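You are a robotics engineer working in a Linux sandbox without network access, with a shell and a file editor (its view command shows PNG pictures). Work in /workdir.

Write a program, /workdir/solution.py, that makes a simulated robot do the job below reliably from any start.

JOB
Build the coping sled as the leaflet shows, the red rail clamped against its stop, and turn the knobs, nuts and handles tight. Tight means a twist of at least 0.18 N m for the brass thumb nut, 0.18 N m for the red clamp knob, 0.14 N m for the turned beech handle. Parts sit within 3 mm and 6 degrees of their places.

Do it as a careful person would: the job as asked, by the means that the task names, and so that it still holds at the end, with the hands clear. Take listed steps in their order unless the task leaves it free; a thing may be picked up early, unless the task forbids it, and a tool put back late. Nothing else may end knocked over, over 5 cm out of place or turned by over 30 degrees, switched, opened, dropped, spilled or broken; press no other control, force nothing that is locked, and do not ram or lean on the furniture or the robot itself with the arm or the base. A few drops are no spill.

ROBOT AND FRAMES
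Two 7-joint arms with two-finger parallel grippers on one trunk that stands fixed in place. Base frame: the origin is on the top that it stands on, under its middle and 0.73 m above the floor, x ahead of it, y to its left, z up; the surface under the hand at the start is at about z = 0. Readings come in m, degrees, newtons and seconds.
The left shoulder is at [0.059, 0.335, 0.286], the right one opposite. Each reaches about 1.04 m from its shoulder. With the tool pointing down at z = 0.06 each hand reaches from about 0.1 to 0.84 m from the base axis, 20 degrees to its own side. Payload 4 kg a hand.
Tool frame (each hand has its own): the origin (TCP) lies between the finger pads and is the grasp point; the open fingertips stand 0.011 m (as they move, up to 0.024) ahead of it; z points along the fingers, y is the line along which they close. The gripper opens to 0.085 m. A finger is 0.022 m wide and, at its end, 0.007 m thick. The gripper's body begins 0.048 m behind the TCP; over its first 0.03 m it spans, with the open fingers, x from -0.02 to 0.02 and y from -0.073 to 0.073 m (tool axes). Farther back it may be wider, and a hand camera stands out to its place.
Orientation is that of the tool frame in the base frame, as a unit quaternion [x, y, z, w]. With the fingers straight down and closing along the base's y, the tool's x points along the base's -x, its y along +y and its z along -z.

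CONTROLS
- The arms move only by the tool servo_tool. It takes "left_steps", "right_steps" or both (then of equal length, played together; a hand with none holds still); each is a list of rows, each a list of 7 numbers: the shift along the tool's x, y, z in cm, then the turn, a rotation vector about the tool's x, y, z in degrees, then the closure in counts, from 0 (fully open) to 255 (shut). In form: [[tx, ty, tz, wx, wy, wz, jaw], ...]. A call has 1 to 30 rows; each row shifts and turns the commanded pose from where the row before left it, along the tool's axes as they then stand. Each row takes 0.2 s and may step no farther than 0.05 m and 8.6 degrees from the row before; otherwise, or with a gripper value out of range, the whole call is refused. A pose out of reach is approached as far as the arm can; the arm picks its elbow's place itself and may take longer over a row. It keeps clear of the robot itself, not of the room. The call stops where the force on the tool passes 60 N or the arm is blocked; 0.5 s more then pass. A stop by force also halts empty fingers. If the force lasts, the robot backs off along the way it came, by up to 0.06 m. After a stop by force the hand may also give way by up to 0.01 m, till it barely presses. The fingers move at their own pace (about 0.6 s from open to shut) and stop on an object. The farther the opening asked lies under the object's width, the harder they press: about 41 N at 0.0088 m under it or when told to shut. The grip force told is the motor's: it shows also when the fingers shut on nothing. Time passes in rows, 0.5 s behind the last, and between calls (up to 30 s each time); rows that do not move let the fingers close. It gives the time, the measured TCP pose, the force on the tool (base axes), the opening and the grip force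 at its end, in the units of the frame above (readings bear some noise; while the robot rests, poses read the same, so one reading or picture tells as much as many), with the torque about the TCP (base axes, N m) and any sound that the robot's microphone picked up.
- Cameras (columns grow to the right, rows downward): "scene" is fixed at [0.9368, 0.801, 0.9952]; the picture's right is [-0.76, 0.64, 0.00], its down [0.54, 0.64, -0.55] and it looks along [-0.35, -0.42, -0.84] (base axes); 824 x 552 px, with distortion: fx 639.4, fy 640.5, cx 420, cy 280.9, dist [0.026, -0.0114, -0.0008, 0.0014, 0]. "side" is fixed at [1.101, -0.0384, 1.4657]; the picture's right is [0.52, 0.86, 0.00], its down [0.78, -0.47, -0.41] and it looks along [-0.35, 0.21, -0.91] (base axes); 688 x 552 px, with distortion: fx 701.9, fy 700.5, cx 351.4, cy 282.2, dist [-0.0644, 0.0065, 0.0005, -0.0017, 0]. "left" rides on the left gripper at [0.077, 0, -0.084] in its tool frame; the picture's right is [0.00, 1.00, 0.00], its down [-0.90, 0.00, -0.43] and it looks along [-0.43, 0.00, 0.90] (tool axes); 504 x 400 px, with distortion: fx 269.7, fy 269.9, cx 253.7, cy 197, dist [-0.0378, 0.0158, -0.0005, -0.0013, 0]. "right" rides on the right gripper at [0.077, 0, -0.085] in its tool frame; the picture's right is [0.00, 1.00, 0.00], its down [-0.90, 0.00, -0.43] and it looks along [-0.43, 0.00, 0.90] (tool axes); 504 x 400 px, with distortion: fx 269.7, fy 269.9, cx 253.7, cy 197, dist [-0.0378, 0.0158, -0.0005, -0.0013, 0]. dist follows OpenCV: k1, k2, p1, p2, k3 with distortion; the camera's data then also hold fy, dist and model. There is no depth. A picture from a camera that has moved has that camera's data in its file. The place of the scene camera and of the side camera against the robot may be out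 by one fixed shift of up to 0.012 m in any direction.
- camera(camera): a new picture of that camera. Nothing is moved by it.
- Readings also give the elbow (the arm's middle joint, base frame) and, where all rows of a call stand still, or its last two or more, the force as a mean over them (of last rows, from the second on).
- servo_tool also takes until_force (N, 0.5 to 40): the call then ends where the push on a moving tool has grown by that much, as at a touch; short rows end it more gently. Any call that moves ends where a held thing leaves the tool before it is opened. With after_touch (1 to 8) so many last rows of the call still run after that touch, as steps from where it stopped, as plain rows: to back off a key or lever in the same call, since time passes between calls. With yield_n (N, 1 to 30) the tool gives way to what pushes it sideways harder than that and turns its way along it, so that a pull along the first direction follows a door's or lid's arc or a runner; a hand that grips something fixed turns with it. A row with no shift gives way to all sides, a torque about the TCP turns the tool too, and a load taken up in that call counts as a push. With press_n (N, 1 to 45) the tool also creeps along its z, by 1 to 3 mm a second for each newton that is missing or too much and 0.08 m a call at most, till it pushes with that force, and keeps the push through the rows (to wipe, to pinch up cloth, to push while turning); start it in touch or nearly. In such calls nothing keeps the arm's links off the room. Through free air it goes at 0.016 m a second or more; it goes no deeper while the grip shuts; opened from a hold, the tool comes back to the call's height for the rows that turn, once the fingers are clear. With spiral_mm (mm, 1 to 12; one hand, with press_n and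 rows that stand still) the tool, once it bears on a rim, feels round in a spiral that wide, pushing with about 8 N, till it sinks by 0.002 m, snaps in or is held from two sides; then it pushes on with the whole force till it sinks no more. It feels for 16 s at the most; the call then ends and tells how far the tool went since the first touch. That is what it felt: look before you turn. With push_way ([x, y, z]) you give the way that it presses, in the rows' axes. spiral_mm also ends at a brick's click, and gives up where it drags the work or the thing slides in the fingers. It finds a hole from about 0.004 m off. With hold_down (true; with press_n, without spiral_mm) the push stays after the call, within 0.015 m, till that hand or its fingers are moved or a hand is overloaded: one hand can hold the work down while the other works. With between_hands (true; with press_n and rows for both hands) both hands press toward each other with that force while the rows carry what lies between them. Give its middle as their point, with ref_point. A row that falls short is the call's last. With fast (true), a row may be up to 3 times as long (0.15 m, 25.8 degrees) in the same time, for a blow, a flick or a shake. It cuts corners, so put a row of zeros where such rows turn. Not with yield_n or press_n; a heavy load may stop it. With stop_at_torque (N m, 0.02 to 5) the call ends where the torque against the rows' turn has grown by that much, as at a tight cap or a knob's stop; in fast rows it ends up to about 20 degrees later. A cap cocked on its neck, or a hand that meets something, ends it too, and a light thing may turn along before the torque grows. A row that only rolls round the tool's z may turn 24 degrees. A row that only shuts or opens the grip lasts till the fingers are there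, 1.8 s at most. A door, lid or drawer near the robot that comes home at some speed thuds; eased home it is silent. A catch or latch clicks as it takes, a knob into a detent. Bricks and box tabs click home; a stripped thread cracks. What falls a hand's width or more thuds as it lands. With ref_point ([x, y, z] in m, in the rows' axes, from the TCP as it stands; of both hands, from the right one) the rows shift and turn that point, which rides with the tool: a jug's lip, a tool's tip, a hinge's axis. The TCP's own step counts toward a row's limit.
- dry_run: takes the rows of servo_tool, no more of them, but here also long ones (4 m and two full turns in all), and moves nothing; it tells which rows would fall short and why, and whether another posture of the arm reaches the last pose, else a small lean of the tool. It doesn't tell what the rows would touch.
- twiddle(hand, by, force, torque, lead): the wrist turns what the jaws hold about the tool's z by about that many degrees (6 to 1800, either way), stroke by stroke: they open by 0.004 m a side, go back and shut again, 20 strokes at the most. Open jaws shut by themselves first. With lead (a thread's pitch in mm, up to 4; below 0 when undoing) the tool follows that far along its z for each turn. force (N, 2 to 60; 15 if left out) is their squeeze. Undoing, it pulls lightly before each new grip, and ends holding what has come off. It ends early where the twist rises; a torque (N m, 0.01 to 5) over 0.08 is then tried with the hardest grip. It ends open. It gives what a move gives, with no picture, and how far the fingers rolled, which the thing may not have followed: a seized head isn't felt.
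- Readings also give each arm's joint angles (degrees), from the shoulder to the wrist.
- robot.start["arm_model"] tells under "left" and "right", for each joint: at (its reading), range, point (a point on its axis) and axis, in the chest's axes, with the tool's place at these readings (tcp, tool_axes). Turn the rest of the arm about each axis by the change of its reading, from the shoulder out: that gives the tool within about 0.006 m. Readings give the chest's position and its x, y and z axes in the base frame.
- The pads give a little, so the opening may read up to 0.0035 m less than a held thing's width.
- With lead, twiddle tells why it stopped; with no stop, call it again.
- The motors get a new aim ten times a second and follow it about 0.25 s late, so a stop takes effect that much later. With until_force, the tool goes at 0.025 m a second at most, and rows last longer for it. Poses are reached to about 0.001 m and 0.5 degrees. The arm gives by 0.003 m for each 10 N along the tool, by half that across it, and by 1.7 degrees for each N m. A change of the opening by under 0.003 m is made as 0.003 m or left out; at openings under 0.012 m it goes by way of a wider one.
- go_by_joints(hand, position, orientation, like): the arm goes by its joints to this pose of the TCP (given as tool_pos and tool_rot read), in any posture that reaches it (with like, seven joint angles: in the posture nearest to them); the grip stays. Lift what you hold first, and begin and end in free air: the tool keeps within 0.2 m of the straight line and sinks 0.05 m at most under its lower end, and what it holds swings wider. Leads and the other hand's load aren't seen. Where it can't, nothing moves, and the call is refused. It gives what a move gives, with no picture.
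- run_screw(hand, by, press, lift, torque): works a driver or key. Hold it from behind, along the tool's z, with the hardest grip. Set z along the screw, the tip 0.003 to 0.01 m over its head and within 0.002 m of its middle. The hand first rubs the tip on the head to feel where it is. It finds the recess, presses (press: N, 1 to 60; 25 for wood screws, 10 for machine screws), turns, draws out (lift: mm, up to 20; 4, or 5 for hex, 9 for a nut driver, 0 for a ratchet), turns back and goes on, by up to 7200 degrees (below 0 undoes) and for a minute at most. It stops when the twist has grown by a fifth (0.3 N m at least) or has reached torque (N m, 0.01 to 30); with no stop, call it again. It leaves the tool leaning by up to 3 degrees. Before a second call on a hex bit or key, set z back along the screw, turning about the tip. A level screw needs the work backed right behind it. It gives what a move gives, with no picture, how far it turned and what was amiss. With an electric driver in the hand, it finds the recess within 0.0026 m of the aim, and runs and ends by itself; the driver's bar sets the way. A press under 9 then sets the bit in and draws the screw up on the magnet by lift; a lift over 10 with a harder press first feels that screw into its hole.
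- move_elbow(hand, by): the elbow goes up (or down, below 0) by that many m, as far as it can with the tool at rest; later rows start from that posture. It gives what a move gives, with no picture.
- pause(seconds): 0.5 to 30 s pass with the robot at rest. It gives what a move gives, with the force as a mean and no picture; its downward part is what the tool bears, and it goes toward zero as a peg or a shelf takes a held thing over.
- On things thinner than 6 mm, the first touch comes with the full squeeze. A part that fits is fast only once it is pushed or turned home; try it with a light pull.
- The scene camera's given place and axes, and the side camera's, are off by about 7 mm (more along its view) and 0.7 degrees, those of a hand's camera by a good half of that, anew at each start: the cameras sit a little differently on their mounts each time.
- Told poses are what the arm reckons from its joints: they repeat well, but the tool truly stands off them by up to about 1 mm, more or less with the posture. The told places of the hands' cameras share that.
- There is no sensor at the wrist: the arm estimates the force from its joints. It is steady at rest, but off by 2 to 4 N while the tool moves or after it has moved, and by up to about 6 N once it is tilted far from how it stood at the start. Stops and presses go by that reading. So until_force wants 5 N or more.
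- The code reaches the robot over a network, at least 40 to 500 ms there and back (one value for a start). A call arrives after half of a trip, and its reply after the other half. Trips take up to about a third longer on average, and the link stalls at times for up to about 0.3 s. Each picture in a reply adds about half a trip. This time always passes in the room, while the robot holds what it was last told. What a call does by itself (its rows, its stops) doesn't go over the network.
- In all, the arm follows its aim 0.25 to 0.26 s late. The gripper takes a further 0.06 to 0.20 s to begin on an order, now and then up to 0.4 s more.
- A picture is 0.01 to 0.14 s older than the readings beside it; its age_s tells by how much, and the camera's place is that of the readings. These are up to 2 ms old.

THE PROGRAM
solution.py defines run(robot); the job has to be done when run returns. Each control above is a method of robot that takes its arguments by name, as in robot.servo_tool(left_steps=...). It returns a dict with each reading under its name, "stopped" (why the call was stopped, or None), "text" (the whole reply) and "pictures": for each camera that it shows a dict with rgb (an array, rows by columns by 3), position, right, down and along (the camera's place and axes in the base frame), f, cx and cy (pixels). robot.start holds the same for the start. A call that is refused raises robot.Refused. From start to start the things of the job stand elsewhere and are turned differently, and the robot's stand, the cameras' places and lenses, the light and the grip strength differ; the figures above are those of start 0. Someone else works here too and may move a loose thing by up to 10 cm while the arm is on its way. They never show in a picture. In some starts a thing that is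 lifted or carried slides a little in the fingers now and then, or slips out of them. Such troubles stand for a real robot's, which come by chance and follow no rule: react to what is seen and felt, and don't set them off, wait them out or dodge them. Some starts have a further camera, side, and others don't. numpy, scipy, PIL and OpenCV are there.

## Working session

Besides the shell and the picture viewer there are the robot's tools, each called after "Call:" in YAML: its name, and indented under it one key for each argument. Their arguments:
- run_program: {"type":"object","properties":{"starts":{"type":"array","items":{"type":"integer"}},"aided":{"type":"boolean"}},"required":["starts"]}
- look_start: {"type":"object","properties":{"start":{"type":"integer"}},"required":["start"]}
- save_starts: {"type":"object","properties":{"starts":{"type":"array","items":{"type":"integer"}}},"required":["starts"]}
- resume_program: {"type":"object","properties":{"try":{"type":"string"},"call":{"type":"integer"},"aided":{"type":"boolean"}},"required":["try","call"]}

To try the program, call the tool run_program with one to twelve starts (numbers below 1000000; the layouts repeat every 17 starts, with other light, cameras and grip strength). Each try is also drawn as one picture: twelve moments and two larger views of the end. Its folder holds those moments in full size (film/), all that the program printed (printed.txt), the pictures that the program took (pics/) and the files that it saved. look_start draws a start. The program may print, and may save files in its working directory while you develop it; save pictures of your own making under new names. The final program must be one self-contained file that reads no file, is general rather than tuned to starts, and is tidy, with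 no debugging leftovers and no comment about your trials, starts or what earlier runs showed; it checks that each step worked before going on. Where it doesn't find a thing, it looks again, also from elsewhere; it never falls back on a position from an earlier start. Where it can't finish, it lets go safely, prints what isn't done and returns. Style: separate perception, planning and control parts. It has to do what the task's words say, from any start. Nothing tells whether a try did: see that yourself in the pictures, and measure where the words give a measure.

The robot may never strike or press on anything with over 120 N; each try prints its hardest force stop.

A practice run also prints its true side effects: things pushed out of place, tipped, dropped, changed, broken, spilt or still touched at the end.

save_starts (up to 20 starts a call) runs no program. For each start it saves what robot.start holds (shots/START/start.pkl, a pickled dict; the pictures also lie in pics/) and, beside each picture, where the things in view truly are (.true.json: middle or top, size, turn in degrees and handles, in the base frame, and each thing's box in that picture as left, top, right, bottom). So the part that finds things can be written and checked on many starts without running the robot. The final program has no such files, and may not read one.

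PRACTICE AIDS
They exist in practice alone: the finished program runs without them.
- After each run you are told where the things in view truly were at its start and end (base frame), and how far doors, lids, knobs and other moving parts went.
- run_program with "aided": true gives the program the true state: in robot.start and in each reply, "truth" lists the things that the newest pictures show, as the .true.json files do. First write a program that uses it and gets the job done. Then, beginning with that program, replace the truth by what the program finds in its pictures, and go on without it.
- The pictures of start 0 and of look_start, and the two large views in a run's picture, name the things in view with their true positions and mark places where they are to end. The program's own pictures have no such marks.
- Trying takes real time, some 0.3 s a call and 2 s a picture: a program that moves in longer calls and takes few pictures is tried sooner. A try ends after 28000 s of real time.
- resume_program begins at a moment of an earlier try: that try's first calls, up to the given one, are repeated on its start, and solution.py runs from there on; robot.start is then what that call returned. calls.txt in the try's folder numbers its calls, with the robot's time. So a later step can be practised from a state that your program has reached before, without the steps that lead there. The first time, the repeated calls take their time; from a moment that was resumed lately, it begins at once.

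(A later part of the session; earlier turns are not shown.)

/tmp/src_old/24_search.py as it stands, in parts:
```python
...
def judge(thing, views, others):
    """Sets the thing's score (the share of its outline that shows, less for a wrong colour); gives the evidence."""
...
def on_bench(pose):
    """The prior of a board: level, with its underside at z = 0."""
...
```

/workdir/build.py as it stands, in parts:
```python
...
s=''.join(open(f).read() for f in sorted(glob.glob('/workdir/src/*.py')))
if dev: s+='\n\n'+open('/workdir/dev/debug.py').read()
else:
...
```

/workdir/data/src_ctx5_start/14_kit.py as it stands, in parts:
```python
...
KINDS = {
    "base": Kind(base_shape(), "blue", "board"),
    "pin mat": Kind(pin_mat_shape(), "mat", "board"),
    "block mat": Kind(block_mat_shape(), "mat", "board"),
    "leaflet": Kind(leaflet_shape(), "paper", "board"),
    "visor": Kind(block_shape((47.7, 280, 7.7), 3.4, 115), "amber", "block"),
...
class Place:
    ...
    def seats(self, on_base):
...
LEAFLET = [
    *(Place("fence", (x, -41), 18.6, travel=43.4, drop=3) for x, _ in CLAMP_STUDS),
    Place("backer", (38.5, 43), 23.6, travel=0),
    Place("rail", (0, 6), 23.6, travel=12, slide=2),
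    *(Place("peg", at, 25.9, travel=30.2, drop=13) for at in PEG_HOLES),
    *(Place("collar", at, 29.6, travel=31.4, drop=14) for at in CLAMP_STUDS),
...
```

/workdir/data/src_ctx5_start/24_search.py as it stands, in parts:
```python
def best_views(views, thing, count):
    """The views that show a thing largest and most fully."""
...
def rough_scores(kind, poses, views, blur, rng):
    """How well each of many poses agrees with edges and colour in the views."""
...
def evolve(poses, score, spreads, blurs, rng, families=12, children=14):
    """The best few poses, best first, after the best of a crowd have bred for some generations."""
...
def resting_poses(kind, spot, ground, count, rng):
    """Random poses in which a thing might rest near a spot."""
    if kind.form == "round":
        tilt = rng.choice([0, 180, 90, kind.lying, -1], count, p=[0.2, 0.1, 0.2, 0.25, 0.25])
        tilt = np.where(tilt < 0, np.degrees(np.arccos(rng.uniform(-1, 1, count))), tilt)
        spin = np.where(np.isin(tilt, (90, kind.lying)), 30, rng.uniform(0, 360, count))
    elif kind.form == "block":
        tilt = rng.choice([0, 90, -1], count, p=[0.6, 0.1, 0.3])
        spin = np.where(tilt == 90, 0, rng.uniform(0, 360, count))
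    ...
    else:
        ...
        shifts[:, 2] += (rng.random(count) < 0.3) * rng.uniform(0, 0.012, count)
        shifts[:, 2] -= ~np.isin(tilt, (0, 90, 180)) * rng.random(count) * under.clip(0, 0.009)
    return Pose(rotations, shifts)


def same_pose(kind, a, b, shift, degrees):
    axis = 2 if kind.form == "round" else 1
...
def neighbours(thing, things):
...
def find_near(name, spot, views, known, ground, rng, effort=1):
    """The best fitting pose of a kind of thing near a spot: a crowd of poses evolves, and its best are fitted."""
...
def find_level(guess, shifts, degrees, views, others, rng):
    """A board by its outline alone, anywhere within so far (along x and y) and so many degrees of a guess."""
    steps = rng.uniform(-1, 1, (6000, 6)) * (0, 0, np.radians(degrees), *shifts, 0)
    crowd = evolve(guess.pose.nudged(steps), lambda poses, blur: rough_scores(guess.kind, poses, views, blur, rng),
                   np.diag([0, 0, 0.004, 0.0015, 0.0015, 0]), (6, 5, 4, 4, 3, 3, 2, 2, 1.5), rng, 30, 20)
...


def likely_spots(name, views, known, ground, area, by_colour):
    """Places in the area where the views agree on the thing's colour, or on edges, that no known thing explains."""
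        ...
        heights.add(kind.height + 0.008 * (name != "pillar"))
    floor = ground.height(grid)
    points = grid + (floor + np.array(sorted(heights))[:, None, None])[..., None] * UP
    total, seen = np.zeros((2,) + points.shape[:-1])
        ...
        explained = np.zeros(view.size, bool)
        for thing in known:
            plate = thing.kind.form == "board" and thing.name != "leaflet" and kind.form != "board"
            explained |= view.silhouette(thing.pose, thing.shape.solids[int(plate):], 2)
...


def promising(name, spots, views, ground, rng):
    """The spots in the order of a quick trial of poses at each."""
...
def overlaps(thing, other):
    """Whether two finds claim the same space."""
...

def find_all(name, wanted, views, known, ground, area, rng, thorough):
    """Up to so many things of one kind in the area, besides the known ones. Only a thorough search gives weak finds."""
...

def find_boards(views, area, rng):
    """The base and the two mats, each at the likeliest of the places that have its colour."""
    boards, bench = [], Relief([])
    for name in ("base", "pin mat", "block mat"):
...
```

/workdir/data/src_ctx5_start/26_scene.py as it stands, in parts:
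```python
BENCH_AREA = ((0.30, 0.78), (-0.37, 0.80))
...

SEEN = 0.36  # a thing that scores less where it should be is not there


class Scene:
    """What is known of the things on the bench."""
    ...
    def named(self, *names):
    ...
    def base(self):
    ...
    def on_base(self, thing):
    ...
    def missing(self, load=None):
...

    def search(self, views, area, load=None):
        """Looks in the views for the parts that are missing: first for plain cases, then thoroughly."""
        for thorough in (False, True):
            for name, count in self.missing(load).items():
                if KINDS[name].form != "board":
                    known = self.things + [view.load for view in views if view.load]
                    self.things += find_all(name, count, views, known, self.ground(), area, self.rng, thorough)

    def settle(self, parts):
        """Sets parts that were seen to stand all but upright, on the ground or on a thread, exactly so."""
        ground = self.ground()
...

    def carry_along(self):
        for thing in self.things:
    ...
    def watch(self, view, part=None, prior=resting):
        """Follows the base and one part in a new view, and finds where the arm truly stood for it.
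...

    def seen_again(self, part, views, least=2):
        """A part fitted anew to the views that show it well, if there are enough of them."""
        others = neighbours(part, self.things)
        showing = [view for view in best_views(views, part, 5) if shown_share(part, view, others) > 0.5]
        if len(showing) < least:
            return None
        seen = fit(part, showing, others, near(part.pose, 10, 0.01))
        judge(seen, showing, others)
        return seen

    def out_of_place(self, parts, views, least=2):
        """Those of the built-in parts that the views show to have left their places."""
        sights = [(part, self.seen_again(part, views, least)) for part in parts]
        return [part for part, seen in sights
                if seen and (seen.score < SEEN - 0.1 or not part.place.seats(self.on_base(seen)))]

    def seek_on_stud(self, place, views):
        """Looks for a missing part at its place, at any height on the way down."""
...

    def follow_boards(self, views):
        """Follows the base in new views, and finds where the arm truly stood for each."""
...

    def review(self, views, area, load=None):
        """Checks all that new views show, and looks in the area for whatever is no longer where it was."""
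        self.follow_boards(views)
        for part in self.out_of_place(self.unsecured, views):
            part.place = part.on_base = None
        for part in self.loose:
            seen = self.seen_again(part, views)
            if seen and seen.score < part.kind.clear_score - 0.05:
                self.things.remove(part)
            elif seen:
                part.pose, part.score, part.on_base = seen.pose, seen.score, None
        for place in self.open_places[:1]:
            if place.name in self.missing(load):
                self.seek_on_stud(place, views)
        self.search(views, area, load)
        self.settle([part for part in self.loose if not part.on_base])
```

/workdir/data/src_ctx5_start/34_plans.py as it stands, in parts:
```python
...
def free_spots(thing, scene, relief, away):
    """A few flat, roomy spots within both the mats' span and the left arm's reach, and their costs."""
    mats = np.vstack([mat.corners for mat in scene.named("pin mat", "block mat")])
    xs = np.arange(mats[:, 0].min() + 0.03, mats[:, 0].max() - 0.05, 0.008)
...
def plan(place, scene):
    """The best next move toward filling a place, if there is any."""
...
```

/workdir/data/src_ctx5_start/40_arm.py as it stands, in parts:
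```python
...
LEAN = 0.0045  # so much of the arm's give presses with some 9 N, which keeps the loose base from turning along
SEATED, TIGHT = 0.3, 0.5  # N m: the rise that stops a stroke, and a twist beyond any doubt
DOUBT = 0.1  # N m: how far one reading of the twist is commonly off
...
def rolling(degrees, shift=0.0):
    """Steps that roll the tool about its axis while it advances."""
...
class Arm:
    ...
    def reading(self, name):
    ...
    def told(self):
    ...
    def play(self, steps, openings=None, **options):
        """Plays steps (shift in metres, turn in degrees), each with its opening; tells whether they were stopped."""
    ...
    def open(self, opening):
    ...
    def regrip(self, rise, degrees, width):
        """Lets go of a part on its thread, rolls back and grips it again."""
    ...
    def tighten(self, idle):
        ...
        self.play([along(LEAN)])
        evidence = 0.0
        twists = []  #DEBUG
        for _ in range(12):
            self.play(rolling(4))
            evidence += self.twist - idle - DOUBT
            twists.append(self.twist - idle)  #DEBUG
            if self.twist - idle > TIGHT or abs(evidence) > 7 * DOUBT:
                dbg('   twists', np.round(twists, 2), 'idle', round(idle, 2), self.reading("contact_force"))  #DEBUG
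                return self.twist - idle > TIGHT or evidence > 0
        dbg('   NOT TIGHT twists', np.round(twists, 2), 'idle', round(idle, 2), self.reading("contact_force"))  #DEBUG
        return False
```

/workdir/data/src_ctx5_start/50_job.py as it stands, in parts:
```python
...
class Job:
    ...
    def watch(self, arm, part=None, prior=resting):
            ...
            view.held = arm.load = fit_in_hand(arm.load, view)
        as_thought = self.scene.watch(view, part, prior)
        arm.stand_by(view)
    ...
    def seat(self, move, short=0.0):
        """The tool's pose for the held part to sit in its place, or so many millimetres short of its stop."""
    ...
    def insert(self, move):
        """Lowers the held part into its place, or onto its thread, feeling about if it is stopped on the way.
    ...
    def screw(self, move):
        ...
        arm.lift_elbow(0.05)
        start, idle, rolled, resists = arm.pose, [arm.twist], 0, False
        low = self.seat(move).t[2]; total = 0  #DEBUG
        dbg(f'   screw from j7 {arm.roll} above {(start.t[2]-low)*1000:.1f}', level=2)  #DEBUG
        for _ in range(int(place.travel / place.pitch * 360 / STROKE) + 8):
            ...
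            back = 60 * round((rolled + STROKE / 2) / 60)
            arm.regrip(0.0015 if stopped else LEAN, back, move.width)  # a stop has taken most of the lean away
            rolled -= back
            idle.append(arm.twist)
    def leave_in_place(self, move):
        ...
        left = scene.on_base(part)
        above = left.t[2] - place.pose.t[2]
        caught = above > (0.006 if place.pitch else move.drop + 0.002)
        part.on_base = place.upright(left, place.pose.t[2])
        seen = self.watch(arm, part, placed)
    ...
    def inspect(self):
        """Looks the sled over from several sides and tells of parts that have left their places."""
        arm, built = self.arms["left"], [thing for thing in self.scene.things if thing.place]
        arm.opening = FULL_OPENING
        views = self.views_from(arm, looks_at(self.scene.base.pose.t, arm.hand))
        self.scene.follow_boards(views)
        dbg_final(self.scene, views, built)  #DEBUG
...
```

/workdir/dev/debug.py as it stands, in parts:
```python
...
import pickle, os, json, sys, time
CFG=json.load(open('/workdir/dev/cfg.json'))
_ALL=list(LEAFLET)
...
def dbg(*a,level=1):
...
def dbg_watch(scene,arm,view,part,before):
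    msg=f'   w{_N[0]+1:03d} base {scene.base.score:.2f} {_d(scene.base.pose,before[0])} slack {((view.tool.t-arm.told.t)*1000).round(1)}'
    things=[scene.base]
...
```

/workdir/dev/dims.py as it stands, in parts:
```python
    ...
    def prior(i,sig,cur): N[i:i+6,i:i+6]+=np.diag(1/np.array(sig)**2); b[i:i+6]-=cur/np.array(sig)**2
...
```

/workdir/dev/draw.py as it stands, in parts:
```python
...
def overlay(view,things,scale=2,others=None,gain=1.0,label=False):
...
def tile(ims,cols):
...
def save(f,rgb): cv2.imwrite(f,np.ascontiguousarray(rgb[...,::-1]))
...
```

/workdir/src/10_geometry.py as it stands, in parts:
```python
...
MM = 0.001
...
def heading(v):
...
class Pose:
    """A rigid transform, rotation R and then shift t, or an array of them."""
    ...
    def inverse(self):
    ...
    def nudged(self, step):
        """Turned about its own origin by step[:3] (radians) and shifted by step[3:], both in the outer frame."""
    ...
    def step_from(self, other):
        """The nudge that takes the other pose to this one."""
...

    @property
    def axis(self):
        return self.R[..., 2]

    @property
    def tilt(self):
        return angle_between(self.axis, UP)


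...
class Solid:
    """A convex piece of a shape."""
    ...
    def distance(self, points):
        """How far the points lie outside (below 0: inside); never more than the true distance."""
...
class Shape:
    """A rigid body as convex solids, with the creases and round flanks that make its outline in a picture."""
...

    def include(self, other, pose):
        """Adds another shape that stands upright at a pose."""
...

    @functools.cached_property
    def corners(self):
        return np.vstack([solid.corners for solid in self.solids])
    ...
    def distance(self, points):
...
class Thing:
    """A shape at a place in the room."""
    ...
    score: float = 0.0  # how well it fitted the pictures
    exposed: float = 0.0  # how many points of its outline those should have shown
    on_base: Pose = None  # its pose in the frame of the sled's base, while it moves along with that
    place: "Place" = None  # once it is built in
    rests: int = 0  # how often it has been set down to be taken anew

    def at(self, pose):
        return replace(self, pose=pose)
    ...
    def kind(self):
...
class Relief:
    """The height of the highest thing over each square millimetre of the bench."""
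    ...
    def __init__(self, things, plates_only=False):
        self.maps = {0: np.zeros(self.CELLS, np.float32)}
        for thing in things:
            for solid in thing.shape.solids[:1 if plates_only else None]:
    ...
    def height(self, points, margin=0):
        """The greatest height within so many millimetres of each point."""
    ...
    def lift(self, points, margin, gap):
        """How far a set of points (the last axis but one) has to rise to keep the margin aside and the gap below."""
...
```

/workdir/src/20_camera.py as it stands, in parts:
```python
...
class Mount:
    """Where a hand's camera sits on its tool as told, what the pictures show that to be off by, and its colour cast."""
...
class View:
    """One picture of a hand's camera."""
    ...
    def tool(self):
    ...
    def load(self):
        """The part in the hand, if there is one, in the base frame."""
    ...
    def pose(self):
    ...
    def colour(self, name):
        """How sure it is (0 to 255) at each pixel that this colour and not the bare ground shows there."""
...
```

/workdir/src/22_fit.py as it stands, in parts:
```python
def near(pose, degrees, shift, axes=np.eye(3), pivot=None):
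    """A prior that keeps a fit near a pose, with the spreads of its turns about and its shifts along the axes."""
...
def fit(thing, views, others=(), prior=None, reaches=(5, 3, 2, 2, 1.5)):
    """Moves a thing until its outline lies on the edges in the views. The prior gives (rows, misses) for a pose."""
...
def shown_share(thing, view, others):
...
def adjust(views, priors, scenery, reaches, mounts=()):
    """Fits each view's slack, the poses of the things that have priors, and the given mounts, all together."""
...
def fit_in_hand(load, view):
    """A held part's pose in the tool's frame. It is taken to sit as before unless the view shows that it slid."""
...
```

```bash
cd /workdir && cat > dev/sub.py <<'EOF'
def sub(f,a,b):
    f='/workdir/src/'+f if not f.startswith('/') else f
    s=open(f).read(); assert s.count(a)==1,(f,a,s.count(a)); open(f,'w').write(s.replace(a,b))
def between(f,a,b,new):
    f='/workdir/src/'+f if not f.startswith('/') else f
    s=open(f).read(); assert s.count(a)==1,(f,a,s.count(a)); i=s.index(a); j=s.index(b,i+1) if b else len(s); open(f,'w').write(s[:i]+new+s[j:])
EOF
python3 - <<'EOF'
import sys; sys.path.insert(0,'/workdir/dev')
from sub import *
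G='10_geometry.py'
sub(G,'''    exposed: float = 0.0  # how many points of its outline those should have shown
''','')
sub(G,'''    rests: int = 0  # how often it has been set down to be taken anew
''','''    rests: int = 0  # how often it has been set down to be taken anew
    exposed: float = 0.0  # how many points of its outline its score rests on
''')
between(G,'    def include(self','    @functools.cached_property\n    def corners','''    def include(self, other, pose, every):
        """Adds another shape that stands upright at a pose, with one in every so many of its outline's points."""
        creases, flanks = other.creases[::every], other.flanks[::every]
        directions = (creases[:, 3:12].reshape(-1, 3) @ pose.R.T).reshape(-1, 9)
        self.creases = np.vstack([self.creases, np.c_[pose(creases[:, :3]), directions, creases[:, 12:]]])
        self.flanks = np.vstack([self.flanks, np.c_[pose(flanks[:, :3]), flanks[:, 3:]]])
        self.solids += [Solid(pose(solid.corners)) for solid in other.solids]

''')
S='26_scene.py'
sub(S,'''    @property
    def open_places(self):''','''    @property
    def built(self):
        return [thing for thing in self.things if thing.place]

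    @property
    def open_places(self):''')
between(S,'    def carry_along(self):','    def seen_again(','''    def move_base(self, pose):
        self.base.pose = pose
        for thing in self.things:
            if thing.on_base:
                thing.pose = pose @ thing.on_base

    def find_sled(self, views, reach):
        """The base with all that is built in as one thing, close to where it was or else anywhere within reach;
        and the other things."""
        shape, members = Shape(), [self.base] + self.built
        for thing in members:
            shape.include(thing.shape, self.on_base(thing), 5 if thing.place else 1)
        sled, others = replace(self.base, shape=shape), [thing for thing in self.things if thing not in members]
        found = fit(sled, views, others, on_bench(sled.pose, 2, 0.004), (9, 6, 4, 3, 2))
        judge(found, views, others)
        if found.exposed < TELLING:
            return found.at(sled.pose), others
        if found.score < 0.55:
            far = find_level(sled, (reach, reach), 30, views, others, self.rng)
            found = far if far.exposed > TELLING and far.score > max(found.score + 0.15, 0.45) else found
        return found, others

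    def follow(self, views, reach, part=None, prior=resting):
        """Follows the sled and a part in new views, and finds where the arm truly stood for each.
        Tells whether both show where they are now thought to be."""
        sled, others = self.find_sled(views, reach)
        self.move_base(sled.pose)
        priors = {mat: on_bench(mat.pose, 0.1, 0.0003) for mat in self.mats} | {sled: on_bench(sled.pose, 1, 0.002)}
        if part:
            priors[part], part.on_base = prior(part), None
            part.pose = fit(part, views, neighbours(part, self.things), priors[part], (7, 5, 3)).pose
        adjust(views, priors, [sled] + others, (3, 2, 2, 1.5))
        self.move_base(sled.pose)
        self.base.score, self.base.exposed = sled.score, sled.exposed  #DEBUG
        if part:
            judge(part, views, neighbours(part, self.things))
        return (sled.exposed < TELLING or sled.score > SEEN) and (not part or part.score > SEEN)

''')
between(S,'    def follow_boards(self','    def review(','')
sub(S,'        self.follow_boards(views)\n','        self.follow(views, 0.12)\n')
sub(S,'''    @property
    def boards(self):
        return self.named("base", "pin mat", "block mat")
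''','''    @property
    def mats(self):
        return self.named("pin mat", "block mat")

    @property
    def boards(self):
        return self.named("base") + self.mats
''')
sub(S,'''SEEN = 0.36  # a thing that scores less where it should be is not there
''','''SEEN = 0.36  # a thing that scores less where it should be is not there
TELLING = 25  # outline points that a view has to show of the sled to tell where it is
''')
sub('34_plans.py','scene.named("pin mat", "block mat")','scene.mats')
sub('50_job.py','self.scene.watch(view, part, prior)','self.scene.follow([view], 0.04, part, prior)')
sub('50_job.py','self.scene.follow_boards(views)','self.scene.follow(views, 0.12)')
sub('24_search.py','''    crowd = evolve(guess.pose.nudged(steps), lambda poses, blur: rough_scores(guess.kind, poses, views, blur, rng),''','''    kind = replace(guess.kind, shape=guess.shape)
    crowd = evolve(guess.pose.nudged(steps), lambda poses, blur: rough_scores(kind, poses, views, blur, rng),''')
sub('/workdir/dev/debug.py',"base {scene.base.score:.2f} {_d","base {scene.base.score:.2f}/{scene.base.exposed:.0f} {_d")
EOF
cat > dev/rp.py <<'EOF'
# offline access to a run's states and pictures
from draw import *
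import os,re
def calls(run): return [(int(l.split()[0]),float(l.split()[1]),l.split()[3]) for l in open(f'/workdir/runs/{run}/calls.txt') if l[0].isdigit() or l.strip()[:1].isdigit()]
def pics(run):
    fs=[(int(os.path.basename(f).split('_')[0]),f) for f in glob.glob(f'/workdir/runs/{run}/pics/*.png')]
    return [f for n,f in sorted(fs) if n>0]
def picture(f):
    p=json.load(open(f[:-4]+'.json')); p['rgb']=cv2.imread(f)[...,::-1].copy(); return p
U=lambda p:None if p is None else Pose(*p)
def state(run,k):
    st=pickle.load(open(f'/workdir/runs/{run}/state{k:02d}.pkl','rb')); sc=Scene()
    for n,p,s,ob,rests,pl in st['things']: sc.things.append(Thing(n,KINDS[n].shape,U(p),s,U(ob),LEAFLET[pl[0]] if pl else None,rests))
    return sc,{h:Mount(U(a[0]),U(a[1]),a[2]) for h,a in st['arms'].items()},st['clock']
def hand_of(f): return f[:-4].split('_')[-1]
EOF
head -5 runs/016_start1/calls.txt; python3 - <<'EOF'
import sys; sys.path.insert(0,'/workdir/dev')
from rp import *
for run in ('016_start1',):
    C=[c for c in calls(run) if c[2]=='camera']; P=pics(run); print(len(C),len(P),C[:3],P[:3])
EOF
```

```text
1 4.8 s servo_tool
2 8.0 s servo_tool
3 8.3 s camera
4 10.2 s servo_tool
5 10.5 s camera
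111 111 [(3, 8.3, 'camera'), (5, 10.5, 'camera'), (7, 14.1, 'camera')] ['/workdir/runs/016_start1/pics/004_right.png', '/workdir/runs/016_start1/pics/006_right.png', '/workdir/runs/016_start1/pics/009_right.png']
```

```bash
cd /workdir && cat > dev/u1.py <<'EOF'
from rp import *
import sys,time
run=sys.argv[1]; ks=[int(a) for a in sys.argv[2:]]
C=[c for c in calls(run) if c[2]=='camera']; P=pics(run)
for k in ks:
    sc,mounts,t0=state(run,k)
    fs=[f for c,f in zip(C,P) if c[1]>t0][:3]
    mv=plan(LEAFLET[k],sc)
    if not mv.goal.place: print(k,'rest'); continue
    out=f'{k:2d} {LEAFLET[k].name:7s}'
    for f in fs[1:3]:
        res=[]
        for comp in (False,True):
            sc,mounts,_=state(run,k)
            part=min(sc.named(mv.part.name),key=lambda t:np.linalg.norm(t.pose.t-mv.part.pose.t)); sc.things.remove(part)
            held=part.at(mv.grip.inverse())
            v=View(picture(f),mounts[hand_of(f)],round(mv.width,4),held)
            v.held=fit_in_hand(held,v)
            if not comp:
                for t in sc.built: t.place=None
            b0=sc.base.pose; t=time.time()
            ok=sc.follow([v],0.04)
            stud=sc.base.pose(LEAFLET[k].pose.t)-(v.tool.t-(v.told@v.mount.told.inverse()).t)-b0(LEAFLET[k].pose.t)
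            res.append(f'{"ok " if ok else "BAD"} {sc.base.score:.2f}/{sc.base.exposed:3.0f} {stud[0]*1000:4.1f} {stud[1]*1000:4.1f} y{np.degrees(sc.base.pose.step_from(b0)[2]):5.2f}')
        out+=' || '+' | '.join(res)
    print(out,f'{time.time()-t:.1f}s',flush=True)
EOF
cd dev; export OMP_NUM_THREADS=1 OPENBLAS_NUM_THREADS=1; (python3 u1.py 016_start1 $(seq 0 16) > /tmp/a1.txt 2>&1 &  python3 u1.py 016_start3 $(seq 0 13) > /tmp/a2.txt 2>&1; python3 u1.py 016_start2 13 >> /tmp/a2.txt;  python3 u1.py 016_start4 13 >> /tmp/a2.txt; wait); cat /tmp/a1.txt /tmp/a2.txt
```

```text
 0 fence   || ok  0.65/115 -0.4  0.0 y 0.08 | ok  0.65/115 -0.4  0.0 y 0.08 || ok  0.65/151 -0.1 -0.1 y-0.01 | ok  0.65/151 -0.1 -0.1 y-0.01 0.1s
 1 fence   || ok  0.68/ 47 -0.1  0.4 y 0.04 | ok  0.68/ 47 -0.1  0.4 y 0.04 || ok  0.71/108  0.1 -0.2 y 0.15 | ok  0.73/122  0.1 -0.2 y 0.15 0.1s
 2 backer  || ok  0.00/  0 -0.1 -0.1 y 0.00 | ok  0.00/  0 -0.1 -0.1 y 0.00 || ok  0.66/196  0.7  0.3 y-0.13 | ok  0.67/230  0.7  0.3 y-0.13 0.1s
 3 rail    || ok  0.79/ 32 -0.1 -0.3 y-0.05 | ok  0.79/ 32 -0.1 -0.3 y-0.05 || ok  0.66/155 -0.7 -0.4 y 0.05 | ok  0.68/180 -0.6 -0.5 y 0.03 0.1s
 4 peg     || ok  0.69/ 88  0.5  0.4 y-0.26 | ok  0.70/107  0.4  0.4 y-0.24 || ok  0.66/177  0.2 -0.1 y-0.11 | ok  0.68/228  0.3 -0.2 y-0.11 0.1s
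 5 peg     || ok  0.76/ 26 -0.2  1.0 y 0.12 | ok  0.76/ 26 -0.2  1.0 y 0.12 || ok  0.65/ 61  0.4  1.0 y-0.07 | ok  0.64/ 65  0.5  0.8 y-0.02 0.1s
 6 collar  || ok  0.70/ 25  0.1 -1.4 y 0.13 | ok  0.63/ 33  0.1 -1.5 y 0.14 || ok  0.69/127 -0.3 -1.2 y-0.02 | ok  0.69/179 -0.3 -1.2 y 0.02 0.1s
 7 collar  || ok  0.38/  9  0.3 -0.3 y-0.14 | ok  0.38/  9  0.3 -0.3 y-0.14 || ok  0.69/136 -0.2 -0.1 y 0.09 | ok  0.70/187 -0.2 -0.2 y 0.09 0.1s
 8 bar     || ok  0.75/ 85  0.0 -0.4 y-0.03 | ok  0.72/114  0.0 -0.4 y-0.07 || ok  0.73/ 40  0.1  0.3 y-0.14 | ok  0.67/ 93  0.0 -0.4 y 0.00 0.0s
 9 knob    || ok  0.52/ 23 -0.3 -0.6 y-0.12 | ok  0.51/ 25 -0.3 -0.6 y-0.12 || ok  0.68/120 -0.1 -0.4 y 0.14 | ok  0.69/186  0.1 -0.4 y 0.13 0.1s
10 knob    || ok  0.03/  2  0.0  0.1 y 0.00 | ok  0.03/  2  0.0  0.1 y 0.00 || ok  0.69/118 -0.2 -0.2 y 0.11 | ok  0.68/189  0.1 -0.2 y 0.11 0.1s
11 pillar  || ok  0.71/ 52 -1.0  0.1 y-0.24 | ok  0.66/108  0.0 -0.4 y 0.03 || ok  0.64/ 98 -0.2  0.1 y 0.02 | ok  0.66/190 -0.2 -0.0 y 0.01 0.1s
12 pillar  || ok  0.68/ 64  0.3 -0.0 y-0.20 | ok  0.64/122  0.3 -0.6 y-0.04 || ok  0.71/ 48 -0.1 -0.3 y-0.05 | ok  0.68/118  0.0 -0.4 y 0.00 0.1s
13 visor   || ok  0.00/  0  0.0  0.4 y 0.00 | ok  0.00/  0  0.0  0.4 y 0.00 || ok  0.54/ 23  0.3  0.5 y-0.02 | ok  0.60/114  1.6  0.6 y 0.20 0.1s
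14 washer  || ok  0.73/ 35 -1.8 -1.4 y-0.03 | ok  0.72/ 59 -1.5 -1.7 y 0.05 || ok  0.55/ 30 -1.6 -0.6 y 0.19 | ok  0.58/ 96 -1.3 -0.8 y 0.10 0.1s
15 washer  || ok  0.78/ 54  0.7 -0.6 y-0.28 | ok  0.71/ 82  0.7 -1.0 y-0.11 || ok  0.60/ 18  0.4 -0.5 y-0.21 | ok  0.54/ 77  0.7 -0.5 y-0.17 0.5s
16 nut     || ok  0.76/ 43  0.7 -0.2 y 0.00 | ok  0.70/ 57  1.2 -0.4 y 0.12 || ok  0.54/ 33  1.1  0.5 y 0.37 | ok  0.61/108  1.3  0.4 y 0.26 0.1s
 0 fence   || ok  0.71/114  0.8  0.1 y-0.14 | ok  0.71/114  0.8  0.1 y-0.14 || ok  0.67/156  0.3  0.0 y 0.01 | ok  0.67/156  0.3  0.0 y 0.01 0.1s
 1 fence   || ok  0.61/ 46  0.0  0.3 y-0.27 | ok  0.61/ 46  0.0  0.3 y-0.27 || ok  0.59/158  0.5 -0.1 y-0.05 | ok  0.59/158  0.5 -0.1 y-0.05 0.1s
 2 backer  || ok  0.00/  0  0.1  0.1 y-0.00 | ok  0.00/  0  0.1  0.1 y-0.00 || ok  0.65/171  0.6  0.2 y 0.07 | ok  0.66/196  0.6  0.3 y 0.07 0.1s
 3 rail    || ok  0.00/  0  0.5  0.1 y 0.00 | ok  0.00/  0  0.5  0.1 y 0.00 || ok  0.54/139 -0.1  0.1 y-0.06 | ok  0.58/163  0.0  0.1 y-0.06 0.1s
 4 peg     || ok  0.69/ 47  0.1 -0.2 y-0.09 | ok  0.69/ 50  0.1 -0.2 y-0.09 || ok  0.66/104 -0.7 -0.7 y-0.00 | ok  0.70/166 -0.5 -0.6 y 0.00 0.1s
 5 peg     || ok  0.72/205 -0.3  1.1 y-0.12 | ok  0.72/270 -0.3  1.2 y-0.09 || ok  0.70/ 64 -0.1 -0.6 y 0.16 | ok  0.71/ 72 -0.1 -0.6 y 0.23 0.1s
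 6 collar  || ok  0.71/ 44  0.5  0.1 y 0.06 | ok  0.72/ 58  0.6  0.1 y 0.07 || ok  0.57/ 71  0.5  0.7 y-0.37 | ok  0.56/141  0.6  0.7 y-0.10 0.1s
 7 collar  || ok  0.65/ 80  0.2 -0.2 y 0.36 | ok  0.65/ 80  0.2 -0.2 y 0.36 || ok  0.60/138 -0.1  0.7 y 0.17 | ok  0.60/200 -0.0  0.7 y 0.25 0.1s
 8 bar     || ok  0.78/ 73 -0.1 -0.8 y 0.01 | ok  0.77/ 81 -0.1 -0.8 y-0.00 || ok  0.58/ 98  0.5 -0.2 y 0.14 | ok  0.60/176  0.5 -0.3 y 0.22 0.1s
 9 knob    || ok  0.26/  2 -0.1  0.0 y 0.00 | ok  0.26/  2 -0.1  0.0 y 0.00 || ok  0.61/ 54  0.5 -0.5 y-0.22 | ok  0.58/126  0.1 -0.3 y 0.02 0.1s
10 knob    || ok  0.28/  6 -0.1 -0.3 y 0.11 | ok  0.28/  6 -0.1 -0.3 y 0.11 || ok  0.62/122 -0.3 -0.2 y-0.06 | ok  0.63/203 -0.2 -0.2 y 0.05 0.1s
Traceback (most recent call last):
  File "/workdir/dev/u1.py", line 9, in <module>
    if not mv.goal.place: print(k,'rest'); continue
           ^^^^^^^
AttributeError: 'list' object has no attribute 'goal'
13 visor   || ok  0.48/ 11  0.3  0.2 y-0.09 | ok  0.62/100 -0.2  0.5 y-0.15 || ok  0.65/106 -0.0 -0.1 y-0.03 | ok  0.63/133 -0.1  0.0 y-0.05 0.1s
13 visor   || ok  0.36/  3  0.0  0.2 y 0.00 | ok  0.36/  3  0.0  0.2 y 0.00 || ok  0.53/ 17  0.6  0.1 y 0.04 | ok  0.54/105  0.5  0.8 y 0.20 0.7s
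```

```bash
cd /workdir && python3 - <<'EOF'
import sys; sys.path.insert(0,'/workdir/dev')
from sub import *
between('40_arm.py','''        evidence = 0.0
        twists = []''',None,'''        evidence = 0.0
        twists = []  #DEBUG
        for _ in range(12):
            self.play(rolling(4))
            evidence += self.twist - idle - DOUBT
            twists.append(self.twist - idle)  #DEBUG
            if self.twist - idle > TIGHT or not -7 * DOUBT < evidence < 14 * DOUBT:
                break
        dbg('   twists', np.round(twists, 2), 'idle', round(idle, 2), 'ev', round(evidence, 2), self.reading("contact_force"))  #DEBUG
        return self.twist - idle > TIGHT or evidence > 6 * DOUBT
''')
J='50_job.py'
sub(J,'''        start, idle, rolled, resists = arm.pose, [arm.twist], 0, False
        low = self.seat(move).t[2]; total = 0  #DEBUG
''','''        start, low, idle, rolled, resists = arm.pose, self.seat(move).t[2], [arm.twist], 0, False
        total = 0  #DEBUG
''')
sub(J,'''            arm.regrip(0.0015 if stopped else LEAN, back, move.width)  # a stop has taken most of the lean away
''','''            arm.regrip(max(low - arm.pose.t[2], 0.001) if stopped else LEAN, back, move.width)  # a stop ends the lean
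''')
sub(J,'''        above = left.t[2] - place.pose.t[2]
        caught = above > (0.006 if place.pitch else move.drop + 0.002)
''','''        caught = place not in self.tightened if place.pitch else left.t[2] - place.pose.t[2] > move.drop + 0.002
''')
EOF
grep -n "round\.jpg\|survey" runs/016_start3/log.txt | head -3; ls runs/016_start3/v17[4-9]*; python3 dev/mont.py pics/m.png 3 0.5 runs/016_start3/v17[4-9]*.jpg
```

```text
224:   surveyed, missing {}
493:   surveyed, missing {'visor': 1}
512:   surveyed, missing {'visor': 1}
runs/016_start3/v174_round.jpg
runs/016_start3/v175_round.jpg
runs/016_start3/v176_round.jpg
runs/016_start3/v177_round.jpg
runs/016_start3/v178_round.jpg
runs/016_start3/v179_round.jpg
```

View /workdir/pics/m.png

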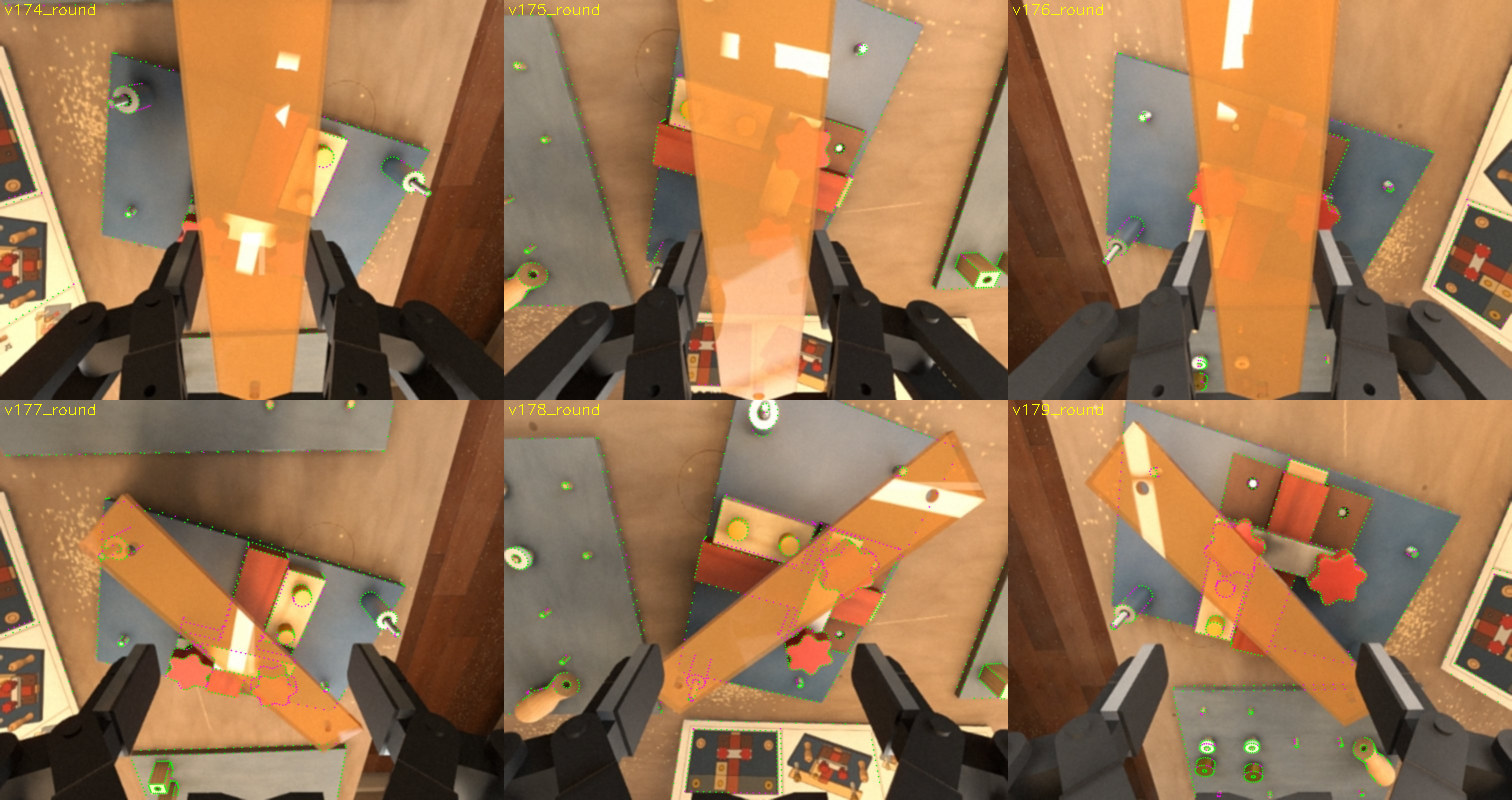

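```bash
cd /workdir && python3 - <<'EOF'
import sys; sys.path.insert(0,'/workdir/dev')
from sub import *
R='24_search.py'
sub(R,'''        shifts[:, 2] -= ~np.isin(tilt, (0, 90, 180)) * rng.random(count) * under.clip(0, 0.009)
''','''        shifts[:, 2] -= ~np.isin(tilt, (0, 90, 180)) * rng.random(count) * under.clip(0, 0.009)
        if not ground.plates_only:
            skin = kind.shape.skin @ rotations.swapaxes(1, 2) + shifts[:, None]
            shifts[::2, 2] += ground.lift(skin[::2], 1, 0)
''')
sub('10_geometry.py','''        self.maps = {0: np.zeros(self.CELLS, np.float32)}
''','''        self.plates_only = plates_only  # of each thing only its first solid
        self.maps = {0: np.zeros(self.CELLS, np.float32)}
''')
sub(R,"boards, bench = [], Relief([])","boards, bench = [], Relief([], True)")
S='26_scene.py'
between(S,'    def search(self','    def settle(','''    def search(self, views, area, load=None):
        """Looks in the views for the parts that are missing: for plain cases, thoroughly, and on top of others."""
        for thorough, heaped in ((False, False), (True, False), (True, True)):
            for name, count in self.missing(load).items():
                if KINDS[name].form != "board":
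                    known = self.things + [view.load for view in views if view.load]
                    ground = Relief(self.things) if heaped else self.ground()
                    self.things += find_all(name, count, views, known, ground, area, self.rng, thorough)

''')
EOF
cat > dev/u2.py <<'EOF'
from rp import *
import time
run='016_start3'
C=[c for c in calls(run) if c[2]=='camera']; P=pics(run)
# overlay number -> picture: pictures are in the same order, after the 15 survey views
for off in range(15,16):
    fs=P[off+176:off+179]; print(fs)
    for seed in range(4):
        sc,mounts,t0=state(run,13); sc.rng=np.random.default_rng(seed)
        sc.things.remove(sc.named('visor')[0])
        views=[View(picture(f),mounts[hand_of(f)],0.0851) for f in fs]
        t=time.time(); spot=np.array([0.583,0.224])
        sc.review(views,[np.clip(spot[k]+np.array([-0.2,0.2]),*BENCH_AREA[k]) for k in (0,1)])
        print(sc.missing(),[(v.pose.t.round(3),round(v.pose.tilt),round(v.score,2)) for v in sc.named('visor')],round(time.time()-t,1))
save('/workdir/pics/m.png',tile([overlay(v,sc.named('visor'),1) for v in views],3))
EOF
cd dev; export OMP_NUM_THREADS=1 OPENBLAS_NUM_THREADS=1; python3 u2.py
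```

```text
['/workdir/runs/016_start3/pics/866_left.png', '/workdir/runs/016_start3/pics/869_left.png', '/workdir/runs/016_start3/pics/871_left.png']
{'visor': 1} [] 9.9
{'visor': 1} [] 10.2
{'visor': 1} [] 9.0
{'visor': 1} [] 9.7
```

```bash
cd /workdir/dev; cat > u3.py <<'EOF'
from rp import *
import time
run='016_start3'
P=pics(run); fs=P[191:194]
sc,mounts,t0=state(run,13); sc.things.remove(sc.named('visor')[0])
views=[View(picture(f),mounts[hand_of(f)],0.0851) for f in fs]; sc.follow(views,0.1); print(sc.base.score,sc.base.exposed,sc.base.pose.t)
spot=np.array([0.583,0.224]); area=[np.clip(spot[k]+np.array([-0.2,0.2]),*BENCH_AREA[k]) for k in (0,1)]
g=Relief(sc.things)
for known in (sc.things,sc.boards):
    print(np.round(likely_spots('visor',views,known,g,area,True)[:8],3).tolist())
for sp in ([0.583,0.224,0.08],[0.583,0.224,0.03],[0.56,0.19,0.08],[0.56,0.19,0.03],[0.6,0.18,0.08],[0.54,0.22,0.08]):
    t=time.time(); f=find_near('visor',np.array(sp),views,sc.things,g,sc.rng,2); print(sp,f.pose.t.round(3),round(f.pose.tilt),round(heading(f.pose.R[:,1])),round(f.score,2),round(time.time()-t,1))
save('/workdir/pics/m.png',tile([overlay(v,[f],1) for v in views]+[np.dstack([v.colour('amber')]*3) for v in views],3))
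EOF
export OMP_NUM_THREADS=1 OPENBLAS_NUM_THREADS=1; python3 u3.py
```

```text
0.49654346602519844 746.57 [5.69639186e-01 1.90101195e-01 4.59434226e-06]
[[0.509, 0.261, 0.024], [0.653, 0.102, 0.024], [0.779, 0.285, 0.012], [0.779, 0.12, 0.012], [0.383, 0.138, 0.012]]
[[0.509, 0.261, 0.024], [0.779, 0.285, 0.012], [0.779, 0.12, 0.012], [0.383, 0.138, 0.012]]
[0.583, 0.224, 0.08] [0.578 0.206 0.078] 1 131 0.7 0.5
[0.583, 0.224, 0.03] [0.578 0.206 0.078] 1 131 0.7 0.5
[0.56, 0.19, 0.08] [0.578 0.206 0.078] 1 -49 0.69 0.5
[0.56, 0.19, 0.03] [0.578 0.206 0.078] 1 -49 0.7 0.6
[0.6, 0.18, 0.08] [0.578 0.206 0.078] 1 131 0.7 0.5
[0.54, 0.22, 0.08] [0.578 0.206 0.078] 1 -49 0.7 0.5
```

View /workdir/pics/m.png

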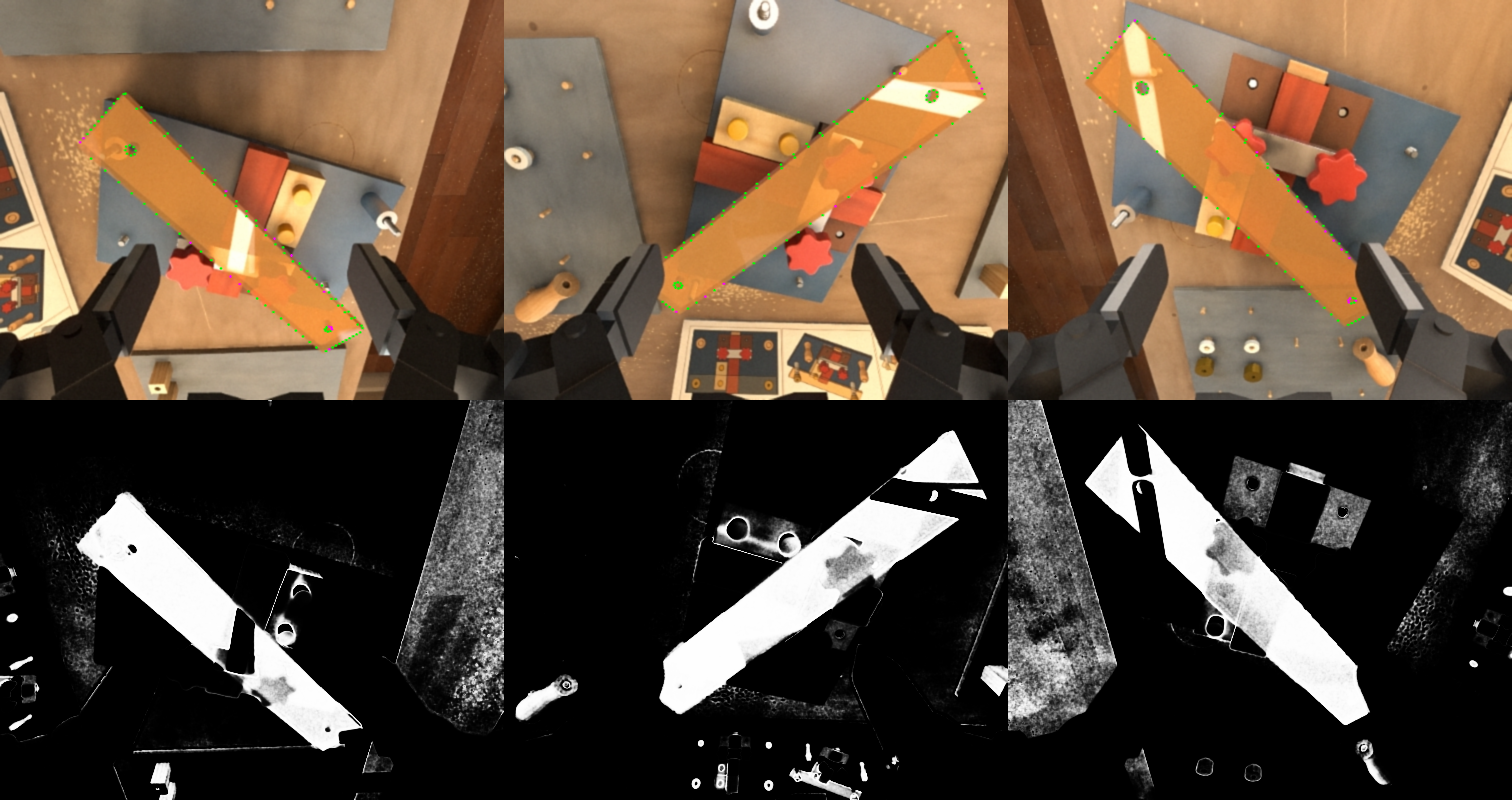

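```bash
cd /workdir && python3 - <<'EOF'
import sys; sys.path.insert(0,'/workdir/dev')
from sub import *
R='24_search.py'
sub(R,'''    floor = ground.height(grid)
''','''    floor = ground.height(grid, 0 if ground.plates_only else int(kind.shape.radius / MM / 3))
''')
sub(R,'''        for thing in known:
            plate''','''        for thing in known if ground.plates_only else ():
            plate''')
EOF
cd dev; export OMP_NUM_THREADS=1 OPENBLAS_NUM_THREADS=1; python3 u3.py | head -3; python3 u2.py
```

```text
0.49654346602519844 746.57 [5.69639186e-01 1.90101195e-01 4.59434226e-06]
[[0.593, 0.192, 0.085], [0.527, 0.264, 0.086], [0.779, 0.267, 0.024], [0.779, 0.123, 0.012], [0.383, 0.138, 0.057]]
[[0.593, 0.192, 0.085], [0.527, 0.264, 0.086], [0.779, 0.267, 0.024], [0.779, 0.123, 0.012], [0.383, 0.138, 0.057]]
['/workdir/runs/016_start3/pics/866_left.png', '/workdir/runs/016_start3/pics/869_left.png', '/workdir/runs/016_start3/pics/871_left.png']
{} [(array([0.578, 0.206, 0.078]), 0, np.float64(0.7))] 8.0
{} [(array([0.578, 0.206, 0.078]), 0, np.float64(0.7))] 7.3
{} [(array([0.578, 0.206, 0.078]), 0, np.float64(0.7))] 7.8
{} [(array([0.578, 0.206, 0.078]), 0, np.float64(0.7))] 7.8
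```

```bash
cd /workdir && python3 - <<'EOF'
import sys; sys.path.insert(0,'/workdir/dev')
from sub import *
R='24_search.py'
between(R,'def find_all(','def find_boards(','''def spots_to_try(name, wanted, views, known, grounds, area, rng, thorough):
    """Where a thing may lie, likeliest first, each spot with the ground that it would rest on there."""
    for ground in grounds:
        spots = likely_spots(name, views, known, ground, area, True)[:12 if thorough else wanted + 3]
        if thorough:
            spots += likely_spots(name, views, known, ground, area, False)[:30]
            spots = promising(name, spots, views, ground, rng)[:wanted + 5]
        yield from ((spot, ground) for spot in spots)


def find_all(name, wanted, views, known, grounds, area, rng, thorough):
    """Up to so many things of a kind in the area, besides the known ones. Only a thorough search gives weak finds."""
    kind, found, clear = KINDS[name], [], []
    for spot, ground in spots_to_try(name, wanted, views, known, grounds, area, rng, thorough):
        if any(thing.distance(spot[None])[0] < 0.004 for thing in clear):
            continue
        thing = find_near(name, spot, views, known, ground, rng, 2 if thorough else 1)
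        if thing.score > kind.clear_score - 0.15 * thorough and not any(overlaps(thing, other) for other in known):
            if all(thing.score > other.score for other in found if overlaps(thing, other)):
                found = [other for other in found if not overlaps(thing, other)] + [thing]
        clear = [thing for thing in found if thing.score > kind.clear_score]
        if len(clear) >= wanted:
            break
    return sorted(found, key=lambda thing: -thing.score)[:wanted]


''')
S='26_scene.py'
between(S,'    def search(self','    def settle(','''    def search(self, views, area, load=None):
        """Looks in the views for the parts that are missing: first for plain cases, then also on top of others."""
        for thorough in (False, True):
            for name, count in self.missing(load).items():
                if KINDS[name].form != "board":
                    known = self.things + [view.load for view in views if view.load]
                    grounds = [self.ground(), Relief(self.things)] if thorough else [self.ground()]
                    self.things += find_all(name, count, views, known, grounds, area, self.rng, thorough)

''')
between(S,'    def seen_again(','    def seek_on_stud(','''    def seen_again(self, part, views, least=2):
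        """A part fitted anew to the views that show it well, if there are enough of them."""
        others = neighbours(part, self.things)
        showing = [view for view in best_views(views, part, 5) if shown_share(part, view, others) > 0.5]
        if len(showing) < least:
            return None
        seen = fit(part, showing, others, near(part.pose, (1, 1, 10) if part.place else 10, 0.01))
        judge(seen, showing, others)
        return seen

    def out_of_place(self, parts, views, least=2):
        """Those of the built-in parts that the views show to have left their places."""
        sights = [(part, self.seen_again(part, views, least)) for part in parts]
        return [part for part, seen in sights
                if seen and (seen.score < SEEN - 0.1 or not part.place.seats(self.on_base(seen)))]

''')
between(S,'    def review(',None,'''    def review(self, views, area, load=None):
        """Checks all that new views show, and looks in the area for whatever is no longer where it was."""
        self.follow(views, 0.12)
        for part in self.out_of_place(self.unsecured, views):
            part.place = part.on_base = None
        doubtful = []
        for part in self.loose:
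            in_area = all(low - 0.02 < at < high + 0.02 for at, (low, high) in zip(part.pose.t, area))
            seen = in_area and self.seen_again(part, views)
            if seen and seen.score < part.kind.clear_score - 0.05:
                self.things.remove(part)
                doubtful += [part] * int(seen.score > SEEN)
            elif seen:
                part.pose, part.score, part.on_base = seen.pose, seen.score, None
        for place in self.open_places[:1]:
            if place.name in self.missing(load):
                self.seek_on_stud(place, views)
        self.search(views, area, load)
        for part in doubtful:
            if part.name in self.missing(load) and not any(overlaps(part, other) for other in self.loose):
                self.things.append(part)
        self.settle([part for part in self.loose if not part.on_base])
''')
sub('50_job.py','''        arm, built = self.arms["left"], [thing for thing in self.scene.things if thing.place]
''','''        arm, built = self.arms["left"], self.scene.built
''')
EOF
cat dev/t10.py | head -40; cat dev/t8.py | head -30
```

```text
from draw import *
import sys,time
def ref(s):
    views,mounts=load_views(s); st=pickle.load(open(f'/workdir/data/state{s}.pkl','rb'))
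    for h,m in mounts.items():
        m.error=Pose(*st['m'][h][:2]); m.cast=colour_cast([v for v in views if v.mount is m])
    st['t']=[({'lmat':'pin mat','rmat':'block mat'}.get(n,n),R,t) for n,R,t in st['t']]
    return views,mounts,st
def one(s):
    views,mounts,st=ref(s)
    boards=[Thing(n,KINDS[n].shape,Pose(R,t)) for n,R,t in st['t'] if n in KINDS and KINDS[n].form=='board']
    t0=time.time(); lf=find_leaflet(views,boards,np.random.default_rng(0)); p=lf.pose
    save(f'/tmp/lf{s}.png',tile([cv2.resize(overlay(views[k],[lf],1),None,fx=.6,fy=.6,interpolation=cv2.INTER_AREA) for k in (0,3,13,14)],4))
    return f"{s} {time.time()-t0:.1f} {p.t[:2].round(3)} {heading(p.R[:,0]):.0f} sc {lf.score:.2f} base {[b.pose.t[:2].round(3) for b in boards if b.name=='base']}"
if __name__=='__main__':
  from multiprocessing import Pool
  with Pool(2) as P:
    for r in P.imap(one,eval(sys.argv[1])): print(r,flush=True)
from dims import *
def ray(p,uv):
    K=np.array([[p['f'],0,p['cx']],[0,p['fy'],p['cy']],[0,0,1]]); x,y=cv2.undistortPoints(np.array([[uv]],float),K,np.array(p['dist'],float))[0,0]
    return np.array(p['position']),np.array(p['right'])*x+np.array(p['down'])*y+np.array(p['along'])
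for s,bl,br,tr in ((3,(345,155),(503,252),(571,94)),(10,(385,214),(538,297),(602,160))):
    p=pickle.load(open(f'/workdir/shots/{s}/start.pkl','rb'))['pictures']['scene']
    a,b=[o-d*o[2]/d[2] for o,d in (ray(p,bl),ray(p,br))]; u=unit(b-a); o,d=ray(p,tr); c=o+d*((b-o)@u)/(d@u)
    print(s,a.round(3),b.round(3),c.round(3),np.linalg.norm(b-a),np.linalg.norm(c-b),angle_between(c-b,UP))
```

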